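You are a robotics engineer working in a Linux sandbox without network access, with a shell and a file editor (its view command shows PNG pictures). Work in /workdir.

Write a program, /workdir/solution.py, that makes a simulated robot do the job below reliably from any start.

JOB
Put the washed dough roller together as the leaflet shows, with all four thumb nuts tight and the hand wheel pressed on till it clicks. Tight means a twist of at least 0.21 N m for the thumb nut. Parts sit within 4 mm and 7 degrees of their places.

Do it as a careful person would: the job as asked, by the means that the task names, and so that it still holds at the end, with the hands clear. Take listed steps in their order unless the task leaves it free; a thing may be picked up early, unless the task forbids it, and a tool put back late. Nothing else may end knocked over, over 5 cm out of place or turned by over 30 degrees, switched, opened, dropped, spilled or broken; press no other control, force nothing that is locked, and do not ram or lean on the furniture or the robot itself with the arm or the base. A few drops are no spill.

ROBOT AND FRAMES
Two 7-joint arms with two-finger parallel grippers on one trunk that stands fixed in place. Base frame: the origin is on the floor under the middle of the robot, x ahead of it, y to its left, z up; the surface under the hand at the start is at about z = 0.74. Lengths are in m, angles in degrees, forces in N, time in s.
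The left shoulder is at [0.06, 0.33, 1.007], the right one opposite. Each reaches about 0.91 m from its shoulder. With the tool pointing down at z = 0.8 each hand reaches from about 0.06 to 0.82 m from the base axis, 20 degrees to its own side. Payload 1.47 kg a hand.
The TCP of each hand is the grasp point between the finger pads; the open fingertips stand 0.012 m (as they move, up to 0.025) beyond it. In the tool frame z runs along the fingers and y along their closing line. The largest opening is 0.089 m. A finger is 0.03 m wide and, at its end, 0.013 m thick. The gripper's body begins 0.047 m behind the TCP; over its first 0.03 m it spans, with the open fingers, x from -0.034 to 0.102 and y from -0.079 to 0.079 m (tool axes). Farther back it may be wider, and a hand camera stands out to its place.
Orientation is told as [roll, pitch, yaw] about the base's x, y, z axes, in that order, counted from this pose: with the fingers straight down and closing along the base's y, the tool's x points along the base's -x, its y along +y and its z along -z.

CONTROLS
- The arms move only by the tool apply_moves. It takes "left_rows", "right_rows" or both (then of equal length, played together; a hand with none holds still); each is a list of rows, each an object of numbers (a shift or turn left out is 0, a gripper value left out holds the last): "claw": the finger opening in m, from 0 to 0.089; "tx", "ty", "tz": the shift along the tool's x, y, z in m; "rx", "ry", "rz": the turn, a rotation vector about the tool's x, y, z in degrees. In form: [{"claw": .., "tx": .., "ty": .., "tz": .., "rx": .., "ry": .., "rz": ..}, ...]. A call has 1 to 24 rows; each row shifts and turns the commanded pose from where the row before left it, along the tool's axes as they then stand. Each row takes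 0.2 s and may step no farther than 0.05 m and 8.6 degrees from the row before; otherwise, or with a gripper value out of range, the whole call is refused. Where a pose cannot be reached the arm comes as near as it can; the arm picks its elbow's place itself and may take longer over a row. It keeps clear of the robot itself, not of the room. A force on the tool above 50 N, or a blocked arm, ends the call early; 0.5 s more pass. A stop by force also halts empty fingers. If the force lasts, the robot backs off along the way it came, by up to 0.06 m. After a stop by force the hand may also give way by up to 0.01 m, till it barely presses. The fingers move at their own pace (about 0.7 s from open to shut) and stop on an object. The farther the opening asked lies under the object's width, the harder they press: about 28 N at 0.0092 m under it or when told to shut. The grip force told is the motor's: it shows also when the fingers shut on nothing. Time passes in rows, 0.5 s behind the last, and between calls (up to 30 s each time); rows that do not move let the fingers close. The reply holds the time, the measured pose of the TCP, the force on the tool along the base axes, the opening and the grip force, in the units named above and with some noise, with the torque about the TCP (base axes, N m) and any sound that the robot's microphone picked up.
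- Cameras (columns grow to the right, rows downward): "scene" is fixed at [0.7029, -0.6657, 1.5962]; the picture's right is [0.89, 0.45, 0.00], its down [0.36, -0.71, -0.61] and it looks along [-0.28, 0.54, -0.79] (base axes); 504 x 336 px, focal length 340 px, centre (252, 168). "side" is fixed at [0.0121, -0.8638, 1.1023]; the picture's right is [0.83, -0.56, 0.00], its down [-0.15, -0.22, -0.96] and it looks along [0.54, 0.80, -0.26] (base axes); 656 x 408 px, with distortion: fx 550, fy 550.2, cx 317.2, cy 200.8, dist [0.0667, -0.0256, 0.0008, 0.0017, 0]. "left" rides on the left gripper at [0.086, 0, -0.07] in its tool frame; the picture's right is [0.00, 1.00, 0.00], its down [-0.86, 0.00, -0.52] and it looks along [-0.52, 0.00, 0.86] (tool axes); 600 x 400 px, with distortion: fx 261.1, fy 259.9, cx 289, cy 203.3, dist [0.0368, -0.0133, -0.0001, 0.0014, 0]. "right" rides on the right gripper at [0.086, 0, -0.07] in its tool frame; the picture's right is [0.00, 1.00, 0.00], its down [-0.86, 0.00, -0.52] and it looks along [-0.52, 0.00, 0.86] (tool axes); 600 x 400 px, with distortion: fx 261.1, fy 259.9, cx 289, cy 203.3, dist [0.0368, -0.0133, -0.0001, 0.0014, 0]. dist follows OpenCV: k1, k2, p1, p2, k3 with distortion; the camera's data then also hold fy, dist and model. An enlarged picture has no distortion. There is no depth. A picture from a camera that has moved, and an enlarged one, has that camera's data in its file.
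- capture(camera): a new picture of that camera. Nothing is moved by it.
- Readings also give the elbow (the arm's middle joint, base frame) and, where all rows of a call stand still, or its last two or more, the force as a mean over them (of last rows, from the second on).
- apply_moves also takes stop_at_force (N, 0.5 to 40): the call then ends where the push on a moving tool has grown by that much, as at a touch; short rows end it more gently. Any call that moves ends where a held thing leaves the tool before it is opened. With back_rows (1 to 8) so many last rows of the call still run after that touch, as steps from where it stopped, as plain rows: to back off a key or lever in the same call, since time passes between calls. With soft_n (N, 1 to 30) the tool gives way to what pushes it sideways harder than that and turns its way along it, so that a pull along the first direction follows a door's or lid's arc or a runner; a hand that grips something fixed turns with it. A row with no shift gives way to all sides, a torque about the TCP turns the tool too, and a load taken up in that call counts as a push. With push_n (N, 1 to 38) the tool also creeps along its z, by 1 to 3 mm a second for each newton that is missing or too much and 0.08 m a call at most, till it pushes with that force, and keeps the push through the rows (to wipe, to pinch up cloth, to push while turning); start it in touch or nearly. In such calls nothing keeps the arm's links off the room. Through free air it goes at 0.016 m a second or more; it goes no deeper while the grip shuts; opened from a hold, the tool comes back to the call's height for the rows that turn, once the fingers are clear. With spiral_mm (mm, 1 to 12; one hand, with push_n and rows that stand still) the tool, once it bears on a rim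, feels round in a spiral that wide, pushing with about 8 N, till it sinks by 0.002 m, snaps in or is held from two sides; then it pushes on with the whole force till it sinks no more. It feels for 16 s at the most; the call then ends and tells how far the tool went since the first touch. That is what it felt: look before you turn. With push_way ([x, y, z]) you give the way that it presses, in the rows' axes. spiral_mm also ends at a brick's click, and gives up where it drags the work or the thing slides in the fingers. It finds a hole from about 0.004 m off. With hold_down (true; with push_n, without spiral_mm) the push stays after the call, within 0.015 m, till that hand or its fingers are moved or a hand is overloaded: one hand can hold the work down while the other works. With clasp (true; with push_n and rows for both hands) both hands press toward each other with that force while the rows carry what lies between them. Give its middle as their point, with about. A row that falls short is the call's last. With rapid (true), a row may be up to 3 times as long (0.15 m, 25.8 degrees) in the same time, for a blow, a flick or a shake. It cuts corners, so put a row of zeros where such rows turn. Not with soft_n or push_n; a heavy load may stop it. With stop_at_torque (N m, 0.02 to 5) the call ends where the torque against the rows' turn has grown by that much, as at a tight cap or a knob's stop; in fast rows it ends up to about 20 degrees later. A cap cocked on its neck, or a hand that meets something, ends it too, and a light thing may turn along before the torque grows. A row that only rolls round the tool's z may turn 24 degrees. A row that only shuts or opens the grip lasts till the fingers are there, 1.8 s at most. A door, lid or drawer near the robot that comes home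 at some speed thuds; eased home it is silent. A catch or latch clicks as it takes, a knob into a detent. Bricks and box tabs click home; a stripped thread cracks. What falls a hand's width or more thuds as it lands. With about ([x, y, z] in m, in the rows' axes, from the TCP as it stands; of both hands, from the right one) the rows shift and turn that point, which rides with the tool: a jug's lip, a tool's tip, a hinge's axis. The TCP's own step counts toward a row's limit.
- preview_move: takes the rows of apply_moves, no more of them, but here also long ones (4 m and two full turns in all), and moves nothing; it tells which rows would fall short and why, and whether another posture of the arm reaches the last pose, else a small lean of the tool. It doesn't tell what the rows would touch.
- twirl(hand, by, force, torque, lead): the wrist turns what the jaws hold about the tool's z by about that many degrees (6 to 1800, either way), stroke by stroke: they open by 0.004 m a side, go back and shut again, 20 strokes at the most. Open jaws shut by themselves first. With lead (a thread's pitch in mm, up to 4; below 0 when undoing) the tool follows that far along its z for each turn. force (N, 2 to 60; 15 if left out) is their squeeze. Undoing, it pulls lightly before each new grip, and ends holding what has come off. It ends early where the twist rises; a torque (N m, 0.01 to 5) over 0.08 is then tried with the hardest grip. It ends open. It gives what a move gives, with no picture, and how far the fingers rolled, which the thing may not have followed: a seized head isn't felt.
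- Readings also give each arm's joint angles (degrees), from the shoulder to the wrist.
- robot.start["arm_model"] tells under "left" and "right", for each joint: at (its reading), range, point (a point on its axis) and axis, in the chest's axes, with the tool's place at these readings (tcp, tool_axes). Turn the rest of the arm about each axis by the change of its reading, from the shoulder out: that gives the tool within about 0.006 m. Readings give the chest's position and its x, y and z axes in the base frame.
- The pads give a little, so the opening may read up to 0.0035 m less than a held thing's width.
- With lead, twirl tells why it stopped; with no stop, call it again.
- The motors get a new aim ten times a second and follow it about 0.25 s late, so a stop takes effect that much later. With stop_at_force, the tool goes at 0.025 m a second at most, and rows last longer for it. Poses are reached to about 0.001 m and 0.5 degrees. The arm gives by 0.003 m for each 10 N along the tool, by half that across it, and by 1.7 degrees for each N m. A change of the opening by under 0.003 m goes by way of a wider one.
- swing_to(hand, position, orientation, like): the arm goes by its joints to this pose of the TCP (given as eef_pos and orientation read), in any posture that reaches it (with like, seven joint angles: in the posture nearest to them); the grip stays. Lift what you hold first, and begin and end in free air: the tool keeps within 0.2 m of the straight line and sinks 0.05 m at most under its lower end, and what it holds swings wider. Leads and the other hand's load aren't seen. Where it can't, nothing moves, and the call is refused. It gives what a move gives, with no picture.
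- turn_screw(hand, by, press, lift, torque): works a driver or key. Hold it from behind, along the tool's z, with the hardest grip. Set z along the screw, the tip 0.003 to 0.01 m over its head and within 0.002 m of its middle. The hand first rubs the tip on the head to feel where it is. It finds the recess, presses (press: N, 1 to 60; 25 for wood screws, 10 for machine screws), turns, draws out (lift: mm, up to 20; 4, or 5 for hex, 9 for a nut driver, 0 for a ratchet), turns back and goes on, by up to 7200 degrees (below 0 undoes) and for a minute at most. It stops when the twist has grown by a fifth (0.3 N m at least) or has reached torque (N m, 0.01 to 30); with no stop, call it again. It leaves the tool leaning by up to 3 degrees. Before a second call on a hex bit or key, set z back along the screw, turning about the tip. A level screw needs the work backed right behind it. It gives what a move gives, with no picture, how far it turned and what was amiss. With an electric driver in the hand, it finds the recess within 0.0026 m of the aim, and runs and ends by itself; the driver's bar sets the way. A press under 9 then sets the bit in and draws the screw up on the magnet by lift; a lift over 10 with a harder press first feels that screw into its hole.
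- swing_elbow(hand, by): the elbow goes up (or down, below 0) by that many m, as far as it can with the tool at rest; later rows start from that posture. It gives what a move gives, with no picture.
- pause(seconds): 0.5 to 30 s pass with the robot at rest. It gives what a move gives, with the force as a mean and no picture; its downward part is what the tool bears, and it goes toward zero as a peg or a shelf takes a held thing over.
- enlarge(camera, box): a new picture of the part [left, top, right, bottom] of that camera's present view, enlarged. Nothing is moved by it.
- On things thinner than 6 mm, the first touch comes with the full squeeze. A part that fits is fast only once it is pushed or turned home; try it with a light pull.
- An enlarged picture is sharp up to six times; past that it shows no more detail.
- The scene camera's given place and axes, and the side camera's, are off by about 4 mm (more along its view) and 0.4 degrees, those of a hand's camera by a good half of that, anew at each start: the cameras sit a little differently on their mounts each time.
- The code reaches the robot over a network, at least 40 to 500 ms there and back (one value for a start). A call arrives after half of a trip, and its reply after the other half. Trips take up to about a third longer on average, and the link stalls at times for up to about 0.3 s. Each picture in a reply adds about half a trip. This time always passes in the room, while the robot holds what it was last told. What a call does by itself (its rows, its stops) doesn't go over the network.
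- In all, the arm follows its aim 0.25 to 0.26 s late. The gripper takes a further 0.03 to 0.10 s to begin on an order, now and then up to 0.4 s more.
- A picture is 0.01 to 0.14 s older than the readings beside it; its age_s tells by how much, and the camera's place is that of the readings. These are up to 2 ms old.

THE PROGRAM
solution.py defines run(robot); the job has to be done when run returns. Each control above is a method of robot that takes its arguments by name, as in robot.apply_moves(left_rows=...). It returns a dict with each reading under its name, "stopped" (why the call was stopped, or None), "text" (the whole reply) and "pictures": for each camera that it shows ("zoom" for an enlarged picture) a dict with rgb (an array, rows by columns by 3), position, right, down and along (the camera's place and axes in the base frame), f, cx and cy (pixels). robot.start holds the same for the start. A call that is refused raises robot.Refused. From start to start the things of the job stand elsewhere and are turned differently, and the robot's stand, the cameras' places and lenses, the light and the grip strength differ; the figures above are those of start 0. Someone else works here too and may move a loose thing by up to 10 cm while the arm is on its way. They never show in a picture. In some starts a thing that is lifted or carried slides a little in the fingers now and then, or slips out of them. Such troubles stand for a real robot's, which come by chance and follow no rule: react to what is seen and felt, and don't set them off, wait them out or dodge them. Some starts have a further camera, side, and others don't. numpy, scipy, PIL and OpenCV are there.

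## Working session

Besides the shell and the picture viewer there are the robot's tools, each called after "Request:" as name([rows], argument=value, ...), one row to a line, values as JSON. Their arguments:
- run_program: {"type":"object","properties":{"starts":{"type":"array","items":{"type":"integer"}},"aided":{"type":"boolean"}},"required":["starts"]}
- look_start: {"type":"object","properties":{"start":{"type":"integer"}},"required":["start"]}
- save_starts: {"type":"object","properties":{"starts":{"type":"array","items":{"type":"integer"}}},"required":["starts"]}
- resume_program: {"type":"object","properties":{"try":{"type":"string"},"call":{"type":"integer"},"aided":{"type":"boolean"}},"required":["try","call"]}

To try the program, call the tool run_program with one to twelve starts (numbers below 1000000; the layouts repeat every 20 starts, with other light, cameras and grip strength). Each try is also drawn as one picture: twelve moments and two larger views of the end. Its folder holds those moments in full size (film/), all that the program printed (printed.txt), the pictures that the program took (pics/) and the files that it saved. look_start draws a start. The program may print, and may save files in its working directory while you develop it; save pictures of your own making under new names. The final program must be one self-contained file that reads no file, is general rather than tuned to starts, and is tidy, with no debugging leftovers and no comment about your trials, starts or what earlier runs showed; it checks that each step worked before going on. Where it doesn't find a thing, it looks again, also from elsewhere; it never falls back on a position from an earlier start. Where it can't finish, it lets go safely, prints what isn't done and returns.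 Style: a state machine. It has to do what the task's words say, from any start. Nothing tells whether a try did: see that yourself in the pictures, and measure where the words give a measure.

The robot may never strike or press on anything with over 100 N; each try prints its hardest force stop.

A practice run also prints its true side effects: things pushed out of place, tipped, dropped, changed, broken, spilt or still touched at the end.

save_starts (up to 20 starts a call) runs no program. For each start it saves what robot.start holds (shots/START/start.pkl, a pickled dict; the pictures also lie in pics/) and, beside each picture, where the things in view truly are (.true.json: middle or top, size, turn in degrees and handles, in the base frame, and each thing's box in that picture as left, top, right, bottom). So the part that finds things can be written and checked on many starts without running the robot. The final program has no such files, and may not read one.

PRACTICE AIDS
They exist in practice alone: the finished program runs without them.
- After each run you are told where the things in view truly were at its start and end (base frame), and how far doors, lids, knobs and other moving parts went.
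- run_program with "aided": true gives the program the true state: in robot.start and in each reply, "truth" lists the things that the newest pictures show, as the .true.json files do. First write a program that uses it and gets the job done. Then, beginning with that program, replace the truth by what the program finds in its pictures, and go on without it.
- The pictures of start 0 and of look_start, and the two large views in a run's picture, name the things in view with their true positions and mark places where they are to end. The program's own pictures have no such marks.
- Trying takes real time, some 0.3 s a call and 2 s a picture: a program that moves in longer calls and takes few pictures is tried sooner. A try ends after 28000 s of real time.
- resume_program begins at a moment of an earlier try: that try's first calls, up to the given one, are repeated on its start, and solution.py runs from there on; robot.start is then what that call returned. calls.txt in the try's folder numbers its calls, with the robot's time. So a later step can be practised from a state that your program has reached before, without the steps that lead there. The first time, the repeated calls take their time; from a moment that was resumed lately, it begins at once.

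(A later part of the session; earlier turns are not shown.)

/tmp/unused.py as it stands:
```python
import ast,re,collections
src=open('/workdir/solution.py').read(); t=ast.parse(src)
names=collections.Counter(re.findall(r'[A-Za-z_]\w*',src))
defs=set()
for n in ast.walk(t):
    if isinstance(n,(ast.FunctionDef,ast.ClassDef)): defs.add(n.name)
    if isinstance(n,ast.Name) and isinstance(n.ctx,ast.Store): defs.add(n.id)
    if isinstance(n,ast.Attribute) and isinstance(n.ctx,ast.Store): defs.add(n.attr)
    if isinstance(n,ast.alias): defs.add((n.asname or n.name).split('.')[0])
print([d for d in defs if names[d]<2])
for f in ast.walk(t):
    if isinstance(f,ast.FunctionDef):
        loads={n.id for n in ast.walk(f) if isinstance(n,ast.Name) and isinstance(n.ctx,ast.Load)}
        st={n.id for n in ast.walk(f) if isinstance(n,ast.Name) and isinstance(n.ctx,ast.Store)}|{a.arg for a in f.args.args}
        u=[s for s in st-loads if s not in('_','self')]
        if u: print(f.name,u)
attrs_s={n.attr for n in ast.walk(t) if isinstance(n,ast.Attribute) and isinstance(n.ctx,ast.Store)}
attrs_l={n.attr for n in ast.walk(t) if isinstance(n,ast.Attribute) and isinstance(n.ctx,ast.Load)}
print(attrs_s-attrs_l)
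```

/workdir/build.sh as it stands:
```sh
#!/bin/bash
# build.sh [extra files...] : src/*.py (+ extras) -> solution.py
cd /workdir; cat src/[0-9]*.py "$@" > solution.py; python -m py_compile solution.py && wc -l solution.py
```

```bash
cd /workdir; grep -v " 0r " $(ls -d runs/* | tail -1)/log.txt | cut -c1-200 | head -70
```

```text
    0.0    14 #3   fit measure thumb nut v[1] sup 0.71 n 83 d[-0.7 -0.4  0.7] r[ 0.2 -0.3  0. ] 
    0.0    14 #3   fit measure thumb nut v[1] sup 0.72 n 83 d[-0.9 -0.5  0.5] r[ 0.4 -0.1  0. ] 
    0.0    14 #3   fit measure base v[1] sup 0.47 n 60 d[ 0.2  0.1 -0. ] r[ 0.   0.  -0.1] 
    0.0    14 #3   fit measure base v[1] sup 0.57 n 59 d[ 0.2  0.5 -0. ] r[ 0.   0.  -0.4] 
    0.0    14 #3 RECOVER thumb nut
  795.5    24 #4      r 24r {'stop_at_force': 3} p[565.4   4.7 921.2] o[   0.1    0.2 -148.8] F[ 2.9  1.8 -1.1] T[-0.07, -0.05, 0.0] w28.7 e[ 21.7 -23.1 124. ] stopped in row 9 (right hand): the force
  797.2    29 #5      r 1r  p[565.4   4.8 921.1] o[   0.1    0.1 -148.8] F[ 0.3  0.5 -0.1] T[0.02, 0.02, 0.03] w42.2 e[ 21.5 -23.  123.8] 
  799.6    32 #6      r 8r  p[ 565.5    4.8 1009.7] o[   0.1    0.1 -148.8] F[-0.3 -0.4  0.2] T[0.01, -0.04, -0.01] w42.2 e[ 20.9 -23.4 124.6] 
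  799.6    32 #6 SURVEY thumb nut
  804.3    38 #8      r 1r  p[ 444.5 -426.1 1053.8] o[   0.2    0.1 -100.1] F[-0.1 -0.2 -0. ] T[0.02, 0.0, -0.02] w89.1 e[  3.  -32.4 130.3] 
  826.5    73 #20      l 1r  p[ 444.4  405.  1053.9] o[-0.1  0.1 99.9] F[-0.1 -0.3  0.1] T[0.02, -0.01, 0.01] w88.6 e[  2.3  32.6 130.2] 
  841.1    98 #29   fit find_base base v10 sup 0.43 n 534 d[ 0.1 -0.  -0. ] r[0.  0.  0.1] 
  841.1    99 #29   scene [('base', [473, -11, 746]), ('thumb nut', [458, -355, 756]), ('thumb nut', [446, -445, 756]), ('thumb nut', [563, 3, 904])] front 0.3015
  841.1    99 #29 CHOOSE thumb nut
  848.1   110 #33   fit either_way_up thumb nut v[12, 13] sup 0.44 n 215 d[-0.1 -0.  -0.3] r[-0.7 -1.9 -1.6] 
  848.1   110 #33   orient thumb nut v[12, 13] sup 0.68/0.65 n 167 d[ 0.9  0.5 -1. ] z[-0.  -0.2 10. ]  0.2s
  848.1   110 #33 PLAN thumb nut
  851.4   114 #35   plan right cost 0.0 grip p[ 0.   0.  28.2] z[ 0.  0. -1.] w0.03 open 0.048 pick 0.0 goal [ 85. -36. 147.] 0.1s
  851.4   114 #35 PICK thumb nut
  857.3   120 #37      r 1r  p[564.1   4.  978.7] o[  -0.2   -1.1 -104.1] F[-0.1  0.1 -0.1] T[-0.03, -0.01, -0.02] w47.5 e[ 21.4 -23.  124.2] 
  857.3   122 #38   fit pick thumb nut v[14, 12, 13] sup 0.64 n 252 d[ 0.3 -0.1 -0.6] r[-0.5 -1.3  0.9] 
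  857.3   122 #38   fit pick thumb nut v[14] sup 0.70 n 84 d[ 0.1  0.3 -0.1] r[ 0.5  0.6 -0. ] 
  861.0   126 #39      r 8r {'stop_at_force': 5} p[563.7   4.3 930.1] o[   1.3   -0.6 -103.1] F[-0.2  0.3  0.1] T[0.01, -0.02, 0.03] w47.5 e[ 21.3 -23.  124.2] 
  863.2   129 #40      r 6r {'stop_at_force': 5} p[564.2   4.2 922.4] o[   1.3   -1.1 -103.1] F[ 0.3 -0.  -0.4] T[-0.03, 0.01, -0.02] w47.5 e[ 21.4 -22.9 124.1] 
  864.5   132 #41      r 1r  p[564.1   4.3 922.6] o[   1.2   -1.1 -103.1] F[-0.1  0.  -0.1] T[-0.04, 0.02, 0.01] w30.0 e[ 21.4 -22.9 124.1] 
  866.6   140 #42      r 6r  p[564.2   5.8 947.2] o[   1.3   -1.1 -103.1] F[-0.3 -0.2 -0.2] T[-0.01, 0.01, 0.04] w30.0 e[ 21.1 -23.1 124.5] 
  866.6   140 #42 CARRY thumb nut
  868.2   143 #43      r 3r  p[564.3   5.7 956.2] o[   1.3   -1.1 -103.1] F[ 0.  -0.3 -0.2] T[0.02, -0.01, -0.01] w30.0 e[ 20.9 -22.7 124.6] 
  871.5   149 #45      r 3r  p[400.   44.4 954.8] o[  -0.1    0.3 -134.2] F[-0.3 -0.1 -0.4] T[0.02, 0.0, 0.04] w30.0 e[ 12.2 -26.7 129.3] 
  872.6   153 #47   fit measure thumb nut v[15] sup 0.70 n 84 d[-0.  -0.1 -0. ] r[ 0.1 -0.1  0. ] 
  872.6   153 #47   fit measure thumb nut v[15] sup 0.70 n 84 d[-0.2 -0.2 -0.2] r[0.2 0.1 0. ] 
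  872.6   153 #47   fit measure base v[15] sup 0.66 n 36 d[-0.2  0.1 -0. ] r[ 0.  0. -0.] 
  872.6   153 #47   fit measure base v[15] sup 0.65 n 37 d[-0.3  0.2 -0. ] r[ 0.   0.  -0.1] 
  872.6   153 #47 INSERT thumb nut
  875.5   159 #48      r 5r {'stop_at_force': 5} p[398.6  43.2 934.7] o[   0.2   -0.1 -133.7] F[ 0.  -0.1  0.2] T[0.02, -0.01, 0.02] w30.0 e[ 12.7 -26.3 129.1] 
  877.0   162 #49      r 3r  p[399.5  46.5 933.8] o[  -0.3   -0.4 -133.7] F[ 0.2 -0.3 -0.3] T[0.01, -0.02, -0.01] w30.0 e[ 12.6 -25.9 128.6] 
  878.5   164 #50      r 3r  p[399.4  44.8 933.6] o[   0.2   -0.1 -134.2] F[ 0.2  0.  -0.2] T[0.02, -0.02, 0.01] w30.0 e[ 12.6 -26.3 128.8] 
  880.3   169 #51      r 10r {'stop_at_force': 5} p[399.9  44.9 930. ] o[   0.2   -0.2 -134.2] F[ 0.5  0.1 -0.2] T[-0.02, 0.04, 0.02] w30.0 e[ 12.8 -25.7 128.9] stopped in row 5 (right hand): the forc
  882.7   174 #52      r 8r {'stop_at_force': np.float64(12.0)} p[399.6  43.7 939.3] o[  -0.3   -0.3 -133.7] F[-0.   0.4 -0.1] T[0.02, 0.01, 0.0] w30.0 e[ 13.  -26.2 128.9] 
  882.7   176 #53   fit measure thumb nut v[16] sup 0.66 n 84 d[0. 0. 0.] r[-0.  0.  0.] 
  882.7   176 #53   fit measure thumb nut v[16] sup 0.66 n 84 d[-0.  0. -0.] r[0.1 0.2 0. ] 
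  882.7   176 #53   fit measure base v[16] sup 0.64 n 31 d[-0.2  0.4 -0. ] r[ 0.  0. -0.] 
  882.7   176 #53   fit measure base v[16] sup 0.66 n 31 d[-0.4  0.6 -0. ] r[ 0.   0.  -0.1] 
  885.1   180 #54      r 4r {'stop_at_force': 5} p[400.   45.2 934.4] o[   0.2   -0.1 -133.7] F[ 0.3  0.  -0.3] T[-0.05, 0.01, 0.0] w30.0 e[ 12.7 -26.4 129. ] 
  886.6   183 #55      r 3r  p[399.1  45.6 934.5] o[   0.2    0.  -133.7] F[ 0.3  0.  -0.3] T[0.01, 0.01, 0.0] w30.0 e[ 12.5 -25.9 128.5] 
  888.2   186 #56      r 3r  p[398.8  44.6 933.5] o[   0.2    0.  -134.2] F[-0.3 -0.1 -0.1] T[0.01, 0.01, 0.04] w30.0 e[ 12.5 -25.9 128.5] 
  889.9   191 #57      r 10r {'stop_at_force': 5} p[399.2  45.1 930. ] o[  -0.1   -0.2 -133.8] F[-0.2 -0.7  1.1] T[-0.03, -0.03, -0.03] w30.0 e[ 13.1 -26.1 128.7] stopped in row 4 (right hand): the fo
  892.3   197 #58      r 8r {'stop_at_force': np.float64(13.1)} p[398.8  45.  940.6] o[  -0.1   -0.1 -133.8] F[-0.2  0.1  0.2] T[0.0, 0.02, 0.0] w30.0 e[ 12.5 -26.3 128.8] 
  892.3   198 #59   fit measure thumb nut v[17] sup 0.67 n 84 d[-0.1 -0.  -0. ] r[0. 0. 0.] 
  892.3   198 #59   fit measure thumb nut v[17] sup 0.67 n 84 d[-0.2 -0.2 -0.2] r[0.  0.3 0. ] 
  892.3   199 #59   fit measure base v[17] sup 0.61 n 32 d[-0.2  0.3 -0. ] r[ 0.  0. -0.] 
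  892.3   199 #59   fit measure base v[17] sup 0.63 n 33 d[-0.3  0.4 -0. ] r[ 0.   0.  -0.1] 
  894.8   202 #60      r 4r {'stop_at_force': 5} p[399.5  44.9 933.7] o[   0.3   -0.1 -133.8] F[-0.1  0.  -0.2] T[-0.02, 0.03, 0.0] w30.0 e[ 12.4 -26.3 128.7] 
  896.7   207 #61      r 10r {'stop_at_force': 5} p[399.9  45.  929.8] o[   0.1   -0.2 -134.1] F[ 0.  -0.3 -0.5] T[-0.03, -0.01, -0.01] w30.0 e[ 12.9 -26.1 128.4] stopped in row 5 (right hand): the fo
  899.1   213 #62      r 8r {'stop_at_force': np.float64(12.0)} p[399.6  44.9 940.5] o[   0.1   -0.2 -134.1] F[ 0.1 -0.1  0.2] T[-0.04, -0.01, -0.02] w30.0 e[ 12.7 -26.4 128.9] 
  899.1   215 #63   fit measure thumb nut v[18] sup 0.67 n 84 d[-0.1 -0.  -0. ] r[0. 0. 0.] 
  899.1   215 #63   fit measure thumb nut v[18] sup 0.68 n 84 d[-0.2 -0.2 -0.2] r[0.  0.2 0. ] 
  899.1   215 #63   fit measure base v[18] sup 0.61 n 30 d[-0.2  0.3 -0. ] r[ 0.  0. -0.] 
  899.1   215 #63   fit measure base v[18] sup 0.47 n 29 d[-1.2 -2.6  0. ] r[ 0.   0.  -0.4] 
  901.5   219 #64      r 4r {'stop_at_force': 5} p[399.1  42.8 932.7] o[  -0.1    0.  -133.8] F[ 0.3 -0.1 -0. ] T[0.01, -0.02, -0.02] w30.0 e[ 12.7 -26.4 128.9] 
  903.0   221 #65      r 3r  p[399.   42.9 933.9] o[  -0.1    0.  -133.8] F[-0.1  0.1 -0.4] T[0.03, -0.02, -0.02] w30.0 e[ 12.6 -26.3 129. ] 
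  904.6   226 #66      r 10r {'stop_at_force': 5} p[399.   43.9 929.9] o[   0.4   -0.2 -133.8] F[ 0.6 -0.2 -0.3] T[0.0, -0.02, 0.0] w30.0 e[ 12.9 -26.  128.7] stopped in row 4 (right hand): the force 
  907.2   233 #67      r 8r {'stop_at_force': np.float64(12.0)} p[398.1  42.6 939.5] o[   0.2    0.1 -134.3] F[ 0.  -0.1 -0.2] T[0.06, -0.04, 0.0] w30.0 e[ 12.2 -26.6 128.9] 
  907.2   234 #68   fit measure thumb nut v[19] sup 0.67 n 84 d[ 0.  0. -0.] r[-0.1  0.2  0. ] 
  907.2   234 #68   fit measure thumb nut v[19] sup 0.67 n 84 d[0.1 0.1 0.1] r[-0.   0.3 -0. ] 
  907.2   234 #68   fit measure base v[19] sup 0.60 n 32 d[-0.2  0.3 -0. ] r[0. 0. 0.] 
  907.2   234 #68   fit measure base v[19] sup 0.60 n 33 d[-0.3  0.5 -0. ] r[0. 0. 0.] 
  909.5   239 #69      r 4r {'stop_at_force': 5} p[401.   47.2 934.8] o[   0.2    0.  -133.7] F[ 0.3  0.1 -0. ] T[-0.01, -0.03, 0.02] w30.0 e[ 12.8 -26.2 128.8] 
  911.1   241 #70      r 3r  p[399.8  46.7 933.8] o[   0.2    0.1 -133.7] F[-0.3  0.1  0.1] T[0.02, 0.01, -0.02] w30.0 e[ 12.8 -25.9 128.6] 
  912.9   247 #71      r 10r {'stop_at_force': 5} p[399.3  45.6 929.9] o[   0.2    0.  -134.2] F[-0.8 -0.2  1.4] T[0.0, -0.01, -0.01] w30.0 e[ 12.5 -26.1 129. ] stopped in row 5 (right hand): the forc
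```

```bash
cd /workdir && cp -r src dev/src_042 && ./build.sh && awk 'length>120' solution.py | wc -l; python /tmp/unused.py 2>&1 | tail -5; grep -n -i -E "truth|pickle|open\(|start [0-9]|debug" solution.py | head; python -c "
import importlib.util as u
s=u.spec_from_file_location('s','/workdir/solution.py'); m=u.module_from_spec(s); import sys; sys.modules['s']=m; s.loader.exec_module(m); print(m.run)"; md5sum solution.py
```

```text
2351 solution.py
0
['recover', 'set_down', 'release', 'check', 'finish']
set()
<function run at 0x7f3f5f66a480>
f8a6bc65dea141bfb33a3c90919ad145  solution.py
```

Request:
run_program(starts=[313,314,315,316,317,318,319,320,321,322,324,325])

```text
start 313: the program ran to its end; ended at 1324 s after 602 calls; force stops 0; side effects: none; picture: runs/042_start313/film.png
truly, at the start (base frame, m): roller base middle [0.375, 0.045, 0.821], turned -13.0 degrees; steel roller middle [0.331, 0.3, 0.769], turned -180.0 degrees; wooden roller middle [0.406, 0.31, 0.769], turned -180.0 degrees; side frame middle [0.51, -0.19, 0.81], turned -90.0 degrees; gap block middle [0.536, 0.109, 0.756], turned -64.0 degrees; top block middle [0.443, -0.332, 0.762], turned 178.0 degrees; top bar middle [0.565, 0.385, 0.761], turned -180.0 degrees; feed table middle [0.485, 0.391, 0.762], turned -90.0 degrees; side frame middle [0.51, -0.26, 0.81], turned -90.0 degrees; gap block middle [0.38, -0.299, 0.765], turned -176.0 degrees; top block middle [0.617, -0.463, 0.753], turned 81.0 degrees; top bar middle [0.565, 0.235, 0.761], turned -180.0 degrees; feed table middle [0.485, 0.229, 0.762], turned -90.0 degrees; hand wheel middle [0.511, -0.362, 0.775], turned 178.0 degrees; thumb nut middle [0.455, -0.129, 0.747], turned 6.0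 degrees; thumb nut middle [0.556, -0.088, 0.747], turned -51.0 degrees
truly, at the end (base frame, m): roller base middle [0.375, 0.045, 0.821], turned -13.0 degrees; steel roller middle [0.383, 0.043, 0.794], turned -103.0 degrees; wooden roller middle [0.375, 0.046, 0.841], turned -102.0 degrees; side frame middle [0.292, 0.064, 0.815], turned -12.0 degrees; gap block middle [0.291, 0.063, 0.818], turned -12.0 degrees; top block middle [0.291, 0.064, 0.862], turned 168.0 degrees; top bar middle [0.458, 0.027, 0.882], turned -12.0 degrees; feed table middle [0.388, 0.098, 0.817], turned 167.0 degrees; side frame middle [0.458, 0.027, 0.815], turned -12.0 degrees; gap block middle [0.457, 0.027, 0.818], turned 168.0 degrees; top block middle [0.457, 0.028, 0.862], turned 168.0 degrees; top bar middle [0.291, 0.063, 0.882], turned 167.0 degrees; feed table middle [0.364, -0.007, 0.817], turned 167.0 degrees; hand wheel middle [0.495, 0.018, 0.794], turned 78.0 degrees; thumb nut middle [0.45, -0.009, 0.894], turned 39.0 degrees; thumb nut middle [0.466, 0.062, 0.894], turned -25.0 degrees
Trouble in trying to take the part: the feed table is no longer there
Trouble in trying to bring it before its seat: the feed table has left the fingers
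The dough roller is put together.

start 314: the program ran to its end; ended at 1228 s after 677 calls; force stops 0; side effects: none; picture: runs/042_start314/film.png
truly, at the start (base frame, m): roller base middle [0.489, 0.131, 0.821], turned -2.0 degrees; steel roller middle [0.431, 0.45, 0.769], turned 180.0 degrees; wooden roller middle [0.506, 0.46, 0.769], turned -180.0 degrees; side frame middle [0.61, -0.04, 0.81], turned -90.0 degrees; gap block middle [0.509, -0.135, 0.765], turned -23.0 degrees; top block middle [0.583, 0.017, 0.753], turned 116.0 degrees; top bar middle [0.665, 0.535, 0.761], turned -180.0 degrees; feed table middle [0.585, 0.541, 0.762], turned -90.0 degrees; side frame middle [0.61, -0.11, 0.81], turned -90.0 degrees; gap block middle [0.659, 0.038, 0.756], turned 114.0 degrees; top block middle [0.382, -0.206, 0.754], turned 54.0 degrees; top bar middle [0.665, 0.385, 0.761], turned -180.0 degrees; feed table middle [0.684, 0.192, 0.753], turned -87.0 degrees; hand wheel middle [0.61, -0.212, 0.775], turned 178.0 degrees; thumb nut middle [0.391, -0.118, 0.749], turned 111.0 degrees; thumb nut middle [0.711, 0.011, 0.747], turned 95.0 degrees
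truly, at the end (base frame, m): roller base middle [0.489, 0.131, 0.821], turned -2.0 degrees; steel roller middle [0.48, 0.131, 0.794], turned 88.0 degrees; wooden roller middle [0.49, 0.13, 0.841], turned 88.0 degrees; side frame middle [0.404, 0.134, 0.815], turned -2.0 degrees; gap block middle [0.574, 0.129, 0.818], turned -2.0 degrees; top block middle [0.404, 0.133, 0.862], turned 178.0 degrees; top bar middle [0.574, 0.127, 0.882], turned -2.0 degrees; feed table middle [0.488, 0.076, 0.817], turned 178.0 degrees; side frame middle [0.574, 0.128, 0.815], turned 178.0 degrees; gap block middle [0.405, 0.134, 0.818], turned -2.0 degrees; top block middle [0.574, 0.129, 0.862], turned -2.0 degrees; top bar middle [0.404, 0.134, 0.882], turned -2.0 degrees; feed table middle [0.491, 0.185, 0.817], turned 178.0 degrees; hand wheel middle [0.365, 0.136, 0.794], turned -92.0 degrees; thumb nut middle [0.403, 0.098, 0.894], turned 142.0 degrees; thumb nut middle [0.575, 0.164, 0.894], turned 76.0 degrees
Trouble in trying to take the part: the fingers did not close on the top bar as they should
The dough roller is put together.

start 315: the program ran to its end; ended at 1336 s after 603 calls; force stops 0; side effects: none; picture: runs/042_start315/film.png
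truly, at the start (base frame, m): roller base middle [0.383, 0.183, 0.821], turned -157.0 degrees; steel roller middle [0.334, 0.467, 0.769], turned 178.0 degrees; wooden roller middle [0.409, 0.475, 0.769], turned 178.0 degrees; side frame middle [0.51, -0.04, 0.81], turned -90.0 degrees; gap block middle [0.411, -0.273, 0.765], turned -10.0 degrees; top block middle [0.453, -0.176, 0.762], turned 171.0 degrees; top bar middle [0.571, 0.544, 0.761], turned 178.0 degrees; feed table middle [0.499, 0.568, 0.762], turned -106.0 degrees; side frame middle [0.51, -0.11, 0.81], turned -90.0 degrees; gap block middle [0.405, -0.059, 0.765], turned -74.0 degrees; top block middle [0.284, -0.224, 0.754], turned -96.0 degrees; top bar middle [0.566, 0.395, 0.761], turned 178.0 degrees; feed table middle [0.485, 0.391, 0.762], turned -92.0 degrees; hand wheel middle [0.511, -0.212, 0.775], turned 178.0 degrees; thumb nut middle [0.652, -0.204, 0.747], turned -48.0 degrees; thumb nut middle [0.3, -0.319, 0.747], turned -38.0 degrees
truly, at the end (base frame, m): roller base middle [0.383, 0.183, 0.821], turned -157.0 degrees; steel roller middle [0.375, 0.18, 0.794], turned 113.0 degrees; wooden roller middle [0.385, 0.183, 0.841], turned 113.0 degrees; side frame middle [0.305, 0.15, 0.815], turned -157.0 degrees; gap block middle [0.462, 0.217, 0.818], turned 23.0 degrees; top block middle [0.305, 0.15, 0.862], turned -157.0 degrees; top bar middle [0.461, 0.216, 0.882], turned 23.0 degrees; feed table middle [0.362, 0.232, 0.817], turned -157.0 degrees; side frame middle [0.461, 0.216, 0.815], turned -157.0 degrees; gap block middle [0.305, 0.151, 0.818], turned 23.0 degrees; top block middle [0.462, 0.216, 0.862], turned -157.0 degrees; top bar middle [0.305, 0.15, 0.882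], turned 23.0 degrees; feed table middle [0.403, 0.132, 0.817], turned -157.0 degrees; hand wheel middle [0.269, 0.136, 0.794], turned -66.0 degrees; thumb nut middle [0.291, 0.183, 0.894], turned 30.0 degrees; thumb nut middle [0.447, 0.249, 0.894], turned 18.0 degrees
Trouble in trying to take the part: the thumb nut is no longer there
The dough roller is put together.

start 316: the program ran to its end; ended at 1169 s after 639 calls; force stops 0; side effects: none; picture: runs/042_start316/film.png
truly, at the start (base frame, m): roller base middle [0.458, 0.179, 0.821], turned 178.0 degrees; steel roller middle [0.381, 0.449, 0.769], turned 180.0 degrees; wooden roller middle [0.456, 0.46, 0.769], turned 180.0 degrees; side frame middle [0.56, -0.04, 0.81], turned -90.0 degrees; gap block middle [0.358, 0.011, 0.758], turned 60.0 degrees; top block middle [0.608, 0.024, 0.753], turned -17.0 degrees; top bar middle [0.615, 0.535, 0.761], turned -180.0 degrees; feed table middle [0.535, 0.541, 0.762], turned -90.0 degrees; side frame middle [0.56, -0.11, 0.81], turned -90.0 degrees; gap block middle [0.422, -0.304, 0.756], turned -122.0 degrees; top block middle [0.454, -0.098, 0.762], turned -138.0 degrees; top bar middle [0.615, 0.385, 0.761], turned -180.0 degrees; feed table middle [0.546, 0.337, 0.762], turned 90.0 degrees; hand wheel middle [0.56, -0.212, 0.775], turned 178.0 degrees; thumb nut middle [0.348, -0.312, 0.747], turned 98.0 degrees; thumb nut middle [0.496, -0.263, 0.756], turned 89.0 degrees
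truly, at the end (base frame, m): roller base middle [0.458, 0.179, 0.821], turned 178.0 degrees; steel roller middle [0.449, 0.18, 0.794], turned 88.0 degrees; wooden roller middle [0.459, 0.18, 0.841], turned 88.0 degrees; side frame middle [0.373, 0.183, 0.815], turned -2.0 degrees; gap block middle [0.374, 0.183, 0.818], turned -2.0 degrees; top block middle [0.374, 0.183, 0.862], turned -2.0 degrees; top bar middle [0.543, 0.177, 0.882], turned -2.0 degrees; feed table middle [0.461, 0.233, 0.817], turned 178.0 degrees; side frame middle [0.543, 0.177, 0.815], turned 178.0 degrees; gap block middle [0.544, 0.177, 0.818], turned 178.0 degrees; top block middle [0.543, 0.177, 0.862], turned 178.0 degrees; top bar middle [0.372, 0.182, 0.882], turned -2.0 degrees; feed table middle [0.456, 0.125, 0.817], turned -2.0 degrees; hand wheel middle [0.334, 0.184, 0.794], turned 88.0 degrees; thumb nut middle [0.544, 0.213, 0.894], turned 171.0 degrees; thumb nut middle [0.542, 0.141, 0.894], turned 115.0 degrees
Trouble in trying to bring it before its seat: the gap block has left the fingers
Trouble in trying to take the part: the gap block is no longer there
The dough roller is put together.

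start 317: the program ran to its end; ended at 1076 s after 576 calls; force stops 0; side effects: none; picture: runs/042_start317/film.png
truly, at the start (base frame, m): roller base middle [0.465, 0.037, 0.821], turned -76.0 degrees; steel roller middle [0.432, 0.357, 0.769], turned -173.0 degrees; wooden roller middle [0.505, 0.377, 0.769], turned -173.0 degrees; side frame middle [0.61, -0.14, 0.81], turned -90.0 degrees; gap block middle [0.658, -0.037, 0.756], turned -88.0 degrees; top block middle [0.477, -0.218, 0.762], turned -166.0 degrees; top bar middle [0.654, 0.47, 0.761], turned -173.0 degrees; feed table middle [0.574, 0.467, 0.762], turned -83.0 degrees; side frame middle [0.61, -0.21, 0.81], turned -90.0 degrees; gap block middle [0.606, 0.034, 0.756], turned -47.0 degrees; top block middle [0.411, -0.32, 0.762], turned -57.0 degrees; top bar middle [0.672, 0.321, 0.761], turned -173.0 degrees; feed table middle [0.594, 0.306, 0.762], turned -83.0 degrees; hand wheel middle [0.61, -0.312, 0.775], turned 178.0 degrees; thumb nut middle [0.445, -0.385, 0.749], turned -136.0 degrees; thumb nut middle [0.551, -0.406, 0.747], turned 141.0 degrees
truly, at the end (base frame, m): roller base middle [0.465, 0.037, 0.821], turned -76.0 degrees; steel roller middle [0.467, 0.029, 0.794], turned -166.0 degrees; wooden roller middle [0.465, 0.038, 0.841], turned -166.0 degrees; side frame middle [0.485, -0.044, 0.815], turned -76.0 degrees; gap block middle [0.444, 0.121, 0.818], turned -76.0 degrees; top block middle [0.486, -0.045, 0.862], turned 104.0 degrees; top bar middle [0.485, -0.046, 0.882], turned 104.0 degrees; feed table middle [0.517, 0.051, 0.817], turned -76.0 degrees; side frame middle [0.445, 0.12, 0.815], turned -76.0 degrees; gap block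 middle [0.485, -0.044, 0.818], turned -76.0 degrees; top block middle [0.444, 0.12, 0.862], turned -76.0 degrees; top bar middle [0.444, 0.12, 0.882], turned -76.0 degrees; feed table middle [0.412, 0.024, 0.817], turned -77.0 degrees; hand wheel middle [0.495, -0.083, 0.794], turned 14.0 degrees; thumb nut middle [0.479, 0.128, 0.894], turned -58.0 degrees; thumb nut middle [0.409, 0.111, 0.894], turned -101.0 degrees
The dough roller is put together.

start 318: the program ran to its end; ended at 1204 s after 623 calls; force stops 0; side effects: none; picture: runs/042_start318/film.png
truly, at the start (base frame, m): roller base middle [0.427, 0.085, 0.821], turned -91.0 degrees; steel roller middle [0.331, 0.4, 0.769], turned -180.0 degrees; wooden roller middle [0.406, 0.41, 0.769], turned -180.0 degrees; side frame middle [0.504, -0.089, 0.81], turned -90.0 degrees; gap block middle [0.277, 0.188, 0.756], turned 48.0 degrees; top block middle [0.31, -0.135, 0.762], turned 54.0 degrees; top bar middle [0.565, 0.485, 0.761], turned -180.0 degrees; feed table middle [0.485, 0.491, 0.762], turned -90.0 degrees; side frame middle [0.504, -0.159, 0.81], turned -90.0 degrees; gap block middle [0.299, 0.134, 0.756], turned -75.0 degrees; top block middle [0.428, -0.366, 0.753], turned 37.0 degrees; top bar middle [0.565, 0.335, 0.761], turned -180.0 degrees; feed table middle [0.566, 0.055, 0.753], turned 82.0 degrees; hand wheel middle [0.504, -0.261, 0.775], turned 177.0 degrees; thumb nut middle [0.372, -0.364, 0.747], turned -108.0 degrees; thumb nut middle [0.603, -0.061, 0.747], turned 17.0 degrees
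truly, at the end (base frame, m): roller base middle [0.426, 0.085, 0.821], turned -91.0 degrees; steel roller middle [0.427, 0.076, 0.794], turned 179.0 degrees; wooden roller middle [0.426, 0.084, 0.841], turned -1.0 degrees; side frame middle [0.427, 0.17, 0.815], turned -91.0 degrees; gap block middle [0.426, 0.0, 0.818], turned 90.0 degrees; top block middle [0.427, 0.17, 0.862], turned 89.0 degrees; top bar middle [0.426, 0.0, 0.882], turned 89.0 degrees; feed table middle [0.481, 0.084, 0.817], turned -91.0 degrees; side frame middle [0.426, 0.0, 0.815], turned -91.0 degrees; gap block middle [0.427, 0.171, 0.818], turned 89.0 degrees; top block middle [0.425, 0.0, 0.862], turned 90.0 degrees; top bar middle [0.428, 0.17, 0.882], turned 90.0 degrees; feed table middle [0.373, 0.086, 0.817], turned 89.0 degrees; hand wheel middle [0.425, -0.038, 0.794], turned 0.0 degrees; thumb nut middle [0.463, 0.169, 0.894], turned -23.0 degrees; thumb nut middle [0.39, 0.0, 0.894], turned 8.0 degrees
The dough roller is put together.

start 319: the program ran to its end; ended at 1497 s after 686 calls; force stops 0; side effects: none; picture: runs/042_start319/film.png
truly, at the start (base frame, m): roller base middle [0.431, 0.146, 0.821], turned 87.0 degrees; steel roller middle [0.282, 0.471, 0.769], turned 178.0 degrees; wooden roller middle [0.357, 0.478, 0.769], turned 178.0 degrees; side frame middle [0.46, -0.04, 0.81], turned -90.0 degrees; gap block middle [0.34, -0.076, 0.765], turned -24.0 degrees; top block middle [0.546, -0.25, 0.754], turned -66.0 degrees; top bar middle [0.52, 0.546, 0.761], turned 178.0 degrees; feed table middle [0.44, 0.556, 0.762], turned -92.0 degrees; side frame middle [0.46, -0.11, 0.81], turned -90.0 degrees; gap block middle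 [0.309, -0.018, 0.765], turned -4.0 degrees; top block middle [0.23, -0.058, 0.754], turned 52.0 degrees; top bar middle [0.513, 0.396, 0.761], turned 178.0 degrees; feed table middle [0.433, 0.394, 0.762], turned -92.0 degrees; hand wheel middle [0.46, -0.212, 0.775], turned 178.0 degrees; thumb nut middle [0.443, -0.283, 0.752], turned -110.0 degrees; thumb nut middle [0.387, -0.268, 0.756], turned 1.0 degrees
truly, at the end (base frame, m): roller base middle [0.431, 0.146, 0.821], turned 87.0 degrees; steel roller middle [0.431, 0.136, 0.794], turned 177.0 degrees; wooden roller middle [0.43, 0.146, 0.841], turned -3.0 degrees; side frame middle [0.436, 0.23, 0.815], turned -93.0 degrees; gap block middle [0.426, 0.061, 0.818], turned -93.0 degrees; top block middle [0.426, 0.061, 0.862], turned -93.0 degrees; top bar middle [0.427, 0.06, 0.882], turned 86.0 degrees; feed table middle [0.377, 0.148, 0.817], turned -93.0 degrees; side frame middle [0.426, 0.06, 0.815], turned -93.0 degrees; gap block middle [0.436, 0.231, 0.818], turned 87.0 degrees; top block middle [0.436, 0.231, 0.862], turned 87.0 degrees; top bar middle [0.436, 0.23, 0.882], turned 87.0 degrees; feed table middle [0.486, 0.143, 0.817], turned -93.0 degrees; hand wheel middle [0.425, 0.022, 0.794], turned -3.0 degrees; thumb nut middle [0.399, 0.233, 0.894], turned 95.0 degrees; thumb nut middle [0.39, 0.063, 0.894], turned 49.0 degrees
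Trouble in trying to take the part: the top bar has left the fingers
Trouble in trying to bring it before its seat: the top bar has left the fingers
The dough roller is put together.

start 320: the program ran to its end; ended at 1325 s after 686 calls; force stops 0; side effects: none; picture: runs/042_start320/film.png
truly, at the start (base frame, m): roller base middle [0.379, -0.058, 0.821], turned 95.0 degrees; steel roller middle [0.381, 0.25, 0.769], turned -180.0 degrees; wooden roller middle [0.456, 0.26, 0.769], turned -180.0 degrees; side frame middle [0.56, -0.24, 0.81], turned -90.0 degrees; gap block middle [0.469, -0.375, 0.765], turned -102.0 degrees; top block middle [0.732, -0.353, 0.753], turned -149.0 degrees; top bar middle [0.615, 0.335, 0.761], turned -180.0 degrees; feed table middle [0.734, 0.276, 0.753], turned 73.0 degrees; side frame middle [0.56, -0.31, 0.81], turned -90.0 degrees; gap block middle [0.518, -0.172, 0.756], turned 53.0 degrees; top block middle [0.424, -0.296, 0.762], turned 27.0 degrees; top bar middle [0.615, 0.185, 0.761], turned -180.0 degrees; feed table middle [0.537, 0.288, 0.762], turned -99.0 degrees; hand wheel middle [0.561, -0.412, 0.775], turned 178.0 degrees; thumb nut middle [0.69, -0.294, 0.747], turned -169.0 degrees; thumb nut middle [0.575, -0.117, 0.747], turned -59.0 degrees
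truly, at the end (base frame, m): roller base middle [0.379, -0.058, 0.821], turned 95.0 degrees; steel roller middle [0.377, -0.049, 0.794], turned 5.0 degrees; wooden roller middle [0.379, -0.059, 0.841], turned -176.0 degrees; side frame middle [0.385, -0.142, 0.815], turned -86.0 degrees; gap block middle [0.385, -0.143, 0.818], turned -86.0 degrees; top block middle [0.372, 0.026, 0.862], turned -86.0 degrees; top bar middle [0.385, -0.143, 0.882], turned 95.0 degrees; feed table middle [0.325, -0.063, 0.817], turned 95.0 degrees; side frame middle [0.372, 0.027, 0.815], turned -86.0 degrees; gap block middle [0.372, 0.026, 0.818], turned 94.0 degrees; top block middle [0.385, -0.143, 0.862], turned 94.0 degrees; top bar middle [0.372, 0.027, 0.882], turned -85.0 degrees; feed table middle [0.432, -0.055, 0.817], turned -85.0 degrees; hand wheel middle [0.368, 0.066, 0.794], turned 4.0 degrees; thumb nut middle [0.336, 0.024, 0.894], turned 130.0 degrees; thumb nut middle [0.35, -0.146, 0.894], turned -55.0 degrees
Trouble in trying to take the part: the fingers did not close on the gap block as they should
Trouble in trying to take the part: the feed table has left the fingers
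Trouble in trying to bring it before its seat: the top bar has left the fingers
Trouble in trying to bring it before its seat: the top bar has left the fingers
The dough roller is put together.

start 321: the program ran to its end; ended at 1111 s after 577 calls; force stops 0; side effects: none; picture: runs/042_start321/film.png
truly, at the start (base frame, m): roller base middle [0.49, 0.089, 0.821], turned 12.0 degrees; steel roller middle [0.381, 0.4, 0.769], turned -180.0 degrees; wooden roller middle [0.456, 0.41, 0.769], turned -180.0 degrees; side frame middle [0.56, -0.09, 0.81], turned -90.0 degrees; gap block middle [0.562, -0.348, 0.756], turned -31.0 degrees; top block middle [0.324, -0.01, 0.753], turned 41.0 degrees; top bar middle [0.615, 0.485, 0.761], turned -180.0 degrees; feed table middle [0.535, 0.491, 0.762], turned -90.0 degrees; side frame middle [0.56, -0.16, 0.81], turned -90.0 degrees; gap block middle [0.474, -0.065, 0.765], turned 168.0 degrees; top block middle [0.321, -0.224, 0.753], turned -73.0 degrees; top bar middle [0.615, 0.335, 0.761], turned -180.0 degrees; feed table middle [0.492, 0.27, 0.762], turned 179.0 degrees; hand wheel middle [0.561, -0.262, 0.775], turned 178.0 degrees; thumb nut middle [0.325, -0.072, 0.747], turned 134.0 degrees; thumb nut middle [0.47, -0.241, 0.756], turned -93.0 degrees
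truly, at the end (base frame, m): roller base middle [0.49, 0.088, 0.821], turned 12.0 degrees; steel roller middle [0.481, 0.086, 0.794], turned 101.0 degrees; wooden roller middle [0.491, 0.087, 0.841], turned 102.0 degrees; side frame middle [0.406, 0.07, 0.815], turned -168.0 degrees; gap block middle [0.573, 0.106, 0.818], turned 12.0 degrees; top block middle [0.406, 0.07, 0.862], turned 12.0 degrees; top bar middle [0.573, 0.105, 0.882], turned 12.0 degrees; feed table middle [0.478, 0.141, 0.817], turned -168.0 degrees; side frame middle [0.573, 0.105, 0.815], turned -168.0 degrees; gap block middle [0.407, 0.071, 0.818], turned -168.0 degrees; top block middle [0.573, 0.105, 0.862], turned -168.0 degrees; top bar middle [0.406, 0.071, 0.882], turned 12.0 degrees; feed table middle [0.502, 0.036, 0.817], turned -169.0 degrees; hand wheel middle [0.368, 0.063, 0.794], turned 101.0 degrees; thumb nut middle [0.414, 0.036, 0.894], turned 158.0 degrees; thumb nut middle [0.58, 0.07, 0.894], turned -75.0 degrees
The dough roller is put together.

start 322: the program ran to its end; ended at 1256 s after 599 calls; force stops 0; side effects: none; picture: runs/042_start322/film.png
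truly, at the start (base frame, m): roller base middle [0.42, 0.16, 0.821], turned -90.0 degrees; steel roller middle [0.333, 0.448, 0.769], turned 180.0 degrees; wooden roller middle [0.408, 0.459, 0.769], turned 180.0 degrees; side frame middle [0.51, -0.04, 0.81], turned -90.0 degrees; gap block middle [0.295, -0.314, 0.756], turned 25.0 degrees; top block middle [0.292, 0.11, 0.753], turned 156.0 degrees; top bar middle [0.568, 0.533, 0.761], turned 180.0 degrees; feed table middle [0.511, 0.566, 0.762], turned 92.0 degrees; side frame middle [0.51, -0.11, 0.81], turned -90.0 degrees; gap block middle [0.276, -0.26, 0.756], turned 146.0 degrees; top block middle [0.424, -0.054, 0.762], turned 25.0 degrees; top bar middle [0.567, 0.383, 0.761], turned 180.0 degrees; feed table middle [0.487, 0.377, 0.762], turned -90.0 degrees; hand wheel middle [0.511, -0.212, 0.775], turned 178.0 degrees; thumb nut middle [0.437, -0.309, 0.747], turned -173.0 degrees; thumb nut middle [0.583, 0.219, 0.747], turned 101.0 degrees
truly, at the end (base frame, m): roller base middle [0.42, 0.16, 0.821], turned -90.0 degrees; steel roller middle [0.421, 0.151, 0.794], turned 180.0 degrees; wooden roller middle [0.419, 0.16, 0.841], turned 0.0 degrees; side frame middle [0.42, 0.245, 0.815], turned -90.0 degrees; gap block middle [0.42, 0.075, 0.818], turned 90.0 degrees; top block middle [0.419, 0.075, 0.862], turned 90.0 degrees; top bar middle [0.421, 0.075, 0.882], turned 90.0 degrees; feed table middle [0.367, 0.16, 0.817], turned 90.0 degrees; side frame middle [0.42, 0.075, 0.815], turned -90.0 degrees; gap block middle [0.42, 0.246, 0.818], turned -90.0 degrees; top block middle [0.419, 0.246, 0.862], turned 90.0 degrees; top bar middle [0.42, 0.246, 0.882], turned 90.0 degrees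; feed table middle [0.475, 0.161, 0.817], turned -90.0 degrees; hand wheel middle [0.421, 0.036, 0.794], turned 180.0 degrees; thumb nut middle [0.456, 0.245, 0.894], turned 157.0 degrees; thumb nut middle [0.456, 0.075, 0.894], turned 99.0 degrees
Trouble in trying to move a neighbour out of the part's way: there is no way to bring the thumb nut to its seat
The dough roller is put together.

start 324: the program ran to its end; ended at 1334 s after 595 calls; force stops 0; side effects: none; picture: runs/042_start324/film.png
truly, at the start (base frame, m): roller base middle [0.408, 0.004, 0.821], turned -86.0 degrees; steel roller middle [0.333, 0.282, 0.769], turned -173.0 degrees; wooden roller middle [0.406, 0.301, 0.769], turned -173.0 degrees; side frame middle [0.51, -0.19, 0.81], turned -90.0 degrees; gap block middle [0.532, -0.111, 0.754], turned 78.0 degrees; top block middle [0.426, -0.242, 0.762], turned -143.0 degrees; top bar middle [0.555, 0.394, 0.761], turned -173.0 degrees; feed table middle [0.708, 0.349, 0.753], turned 44.0 degrees; side frame middle [0.51, -0.26, 0.81], turned -90.0 degrees; gap block middle [0.521, -0.032, 0.756], turned -13.0 degrees; top block middle [0.421, -0.165, 0.762], turned 32.0 degrees; top bar middle [0.573, 0.245, 0.761], turned -173.0 degrees; feed table middle [0.494, 0.23, 0.762], turned -83.0 degrees; hand wheel middle [0.511, -0.362, 0.775], turned 178.0 degrees; thumb nut middle [0.29, 0.056, 0.747], turned 119.0 degrees; thumb nut middle [0.589, -0.392, 0.751], turned -56.0 degrees
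truly, at the end (base frame, m): roller base middle [0.408, 0.004, 0.821], turned -86.0 degrees; steel roller middle [0.409, -0.005, 0.794], turned -176.0 degrees; wooden roller middle [0.408, 0.004, 0.841], turned -176.0 degrees; side frame middle [0.413, -0.082, 0.815], turned -86.0 degrees; top block middle [0.413, -0.081, 0.862], turned -86.0 degrees; top bar middle [0.414, -0.081, 0.882], turned 94.0 degrees; feed table middle [0.354, 0.001, 0.817], turned 94.0 degrees; side frame middle [0.402, 0.089, 0.815], turned -86.0 degrees; gap block middle [0.412, -0.081, 0.818], turned -86.0 degrees; top block middle [0.403, 0.089, 0.862], turned 94.0 degrees; top bar middle [0.403, 0.088, 0.882], turned -87.0 degrees; feed table middle [0.462, 0.008, 0.817], turned -86.0 degrees; hand wheel middle [0.416, -0.119, 0.794], turned -177.0 degrees; thumb nut middle [0.367, 0.086, 0.894], turned 76.0 degrees; thumb nut middle [0.449, -0.079, 0.894], turned -33.0 degrees; thumb nut middle [0.378, -0.083, 0.894], turned -95.0 degrees
Trouble in trying to take the part: the feed table has left the fingers
The dough roller is put together.

start 325: the program ran to its end; ended at 1253 s after 683 calls; force stops 0; side effects: none; picture: runs/042_start325/film.png
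truly, at the start (base frame, m): roller base middle [0.548, 0.062, 0.821], turned 11.0 degrees; steel roller middle [0.431, 0.35, 0.769], turned -180.0 degrees; wooden roller middle [0.506, 0.36, 0.769], turned -180.0 degrees; side frame middle [0.61, -0.14, 0.81], turned -90.0 degrees; gap block middle [0.396, -0.035, 0.756], turned 92.0 degrees; top block middle [0.697, -0.248, 0.754], turned 97.0 degrees; top bar middle [0.665, 0.435, 0.761], turned -180.0 degrees; feed table middle [0.805, 0.417, 0.753], turned -56.0 degrees; side frame middle [0.61, -0.21, 0.81], turned -90.0 degrees; gap block middle [0.505, -0.394, 0.757], turned 169.0 degrees; top block middle [0.678, -0.316, 0.762], turned -49.0 degrees; top bar middle [0.665, 0.285, 0.761], turned -180.0 degrees; feed table middle [0.585, 0.279, 0.762], turned -90.0 degrees; hand wheel middle [0.611, -0.312, 0.775], turned 178.0 degrees; thumb nut middle [0.705, -0.002, 0.747], turned 6.0 degrees; thumb nut middle [0.586, -0.394, 0.747], turned 25.0 degrees
truly, at the end (base frame, m): roller base middle [0.548, 0.062, 0.821], turned 11.0 degrees; steel roller middle [0.54, 0.059, 0.794], turned 101.0 degrees; wooden roller middle [0.55, 0.061, 0.841], turned 101.0 degrees; side frame middle [0.465, 0.045, 0.815], turned 11.0 degrees; gap block middle [0.465, 0.045, 0.818], turned 11.0 degrees; top block middle [0.633, 0.078, 0.862], turned -169.0 degrees; top bar middle [0.632, 0.078, 0.882], turned 11.0 degrees; feed table middle [0.559, 0.008, 0.817], turned 11.0 degrees; side frame middle [0.632, 0.078, 0.815], turned -169.0 degrees; gap block middle [0.633, 0.079, 0.818], turned 11.0 degrees; top block middle [0.466, 0.044, 0.862], turned 11.0 degrees; top bar middle [0.466, 0.045, 0.882], turned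 -169.0 degrees; feed table middle [0.539, 0.115, 0.817], turned -168.0 degrees; hand wheel middle [0.427, 0.037, 0.794], turned 101.0 degrees; thumb nut middle [0.625, 0.113, 0.894], turned -15.0 degrees; thumb nut middle [0.639, 0.043, 0.894], turned -54.0 degrees
Trouble in trying to bring it before its seat: the gap block has left the fingers
Trouble in trying to see that the part sits right: the gap block is not in its seat
Trouble in trying to take the part: the fingers did not close on the top block as they should
The dough roller is put together.
```

```bash
cd /workdir; md5sum solution.py runs/042_start313/solution.py; ls runs/042_start324 runs/042_start324/film; for d in runs/042*; do echo $d twirls $(grep -c twirl $d/calls.txt) ; done; grep twirl runs/042_start324/calls.txt; python - <<'EOF'
import glob
from PIL import Image, ImageDraw
import json
ims=[]
for d in sorted(glob.glob('/workdir/runs/042*')):
    ps=sorted(glob.glob(d+'/film/*.png')); im=Image.open(ps[-1]).convert('RGB'); print(d,ps[-1].split('/')[-1],im.size)
    im=im.resize((504,336)); ImageDraw.Draw(im).text((4,4),d[-3:],fill=(255,255,0)); ims.append(im)
out=Image.new('RGB',(504*3,336*4))
for k,im in enumerate(ims): out.paste(im,(k%3*504,k//3*336))
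out.save('/workdir/dev/final_ends.png')
EOF
```

```text
f8a6bc65dea141bfb33a3c90919ad145  solution.py
f8a6bc65dea141bfb33a3c90919ad145  runs/042_start313/solution.py
runs/042_start324:
calls.txt
film
film.png
pics
printed.txt
solution.py

runs/042_start324/film:
00_0s.png
01_43s.png
02_96s.png
03_156s.png
04_226s.png
05_317s.png
06_451s.png
07_625s.png
08_816s.png
09_1010s.png
10_1198s.png
11_1334s.png
runs/042_start313 twirls 4
runs/042_start314 twirls 4
runs/042_start315 twirls 4
runs/042_start316 twirls 4
runs/042_start317 twirls 4
runs/042_start318 twirls 4
runs/042_start319 twirls 4
runs/042_start320 twirls 4
runs/042_start321 twirls 4
runs/042_start322 twirls 4
runs/042_start324 twirls 4
runs/042_start325 twirls 4
418 883.5 s twirl
460 1001.8 s twirl
510 1134.4 s twirl
555 1259.5 s twirl
/workdir/runs/042_start313 11_1324s.png (640, 400)
/workdir/runs/042_start314 11_1228s.png (640, 400)
/workdir/runs/042_start315 11_1336s.png (640, 400)
/workdir/runs/042_start316 11_1169s.png (640, 400)
/workdir/runs/042_start317 11_1076s.png (640, 400)
/workdir/runs/042_start318 11_1204s.png (640, 400)
/workdir/runs/042_start319 11_1497s.png (640, 400)
/workdir/runs/042_start320 11_1325s.png (640, 400)
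/workdir/runs/042_start321 11_1111s.png (640, 400)
/workdir/runs/042_start322 11_1256s.png (640, 400)
/workdir/runs/042_start324 11_1334s.png (640, 400)
/workdir/runs/042_start325 11_1253s.png (640, 400)
```

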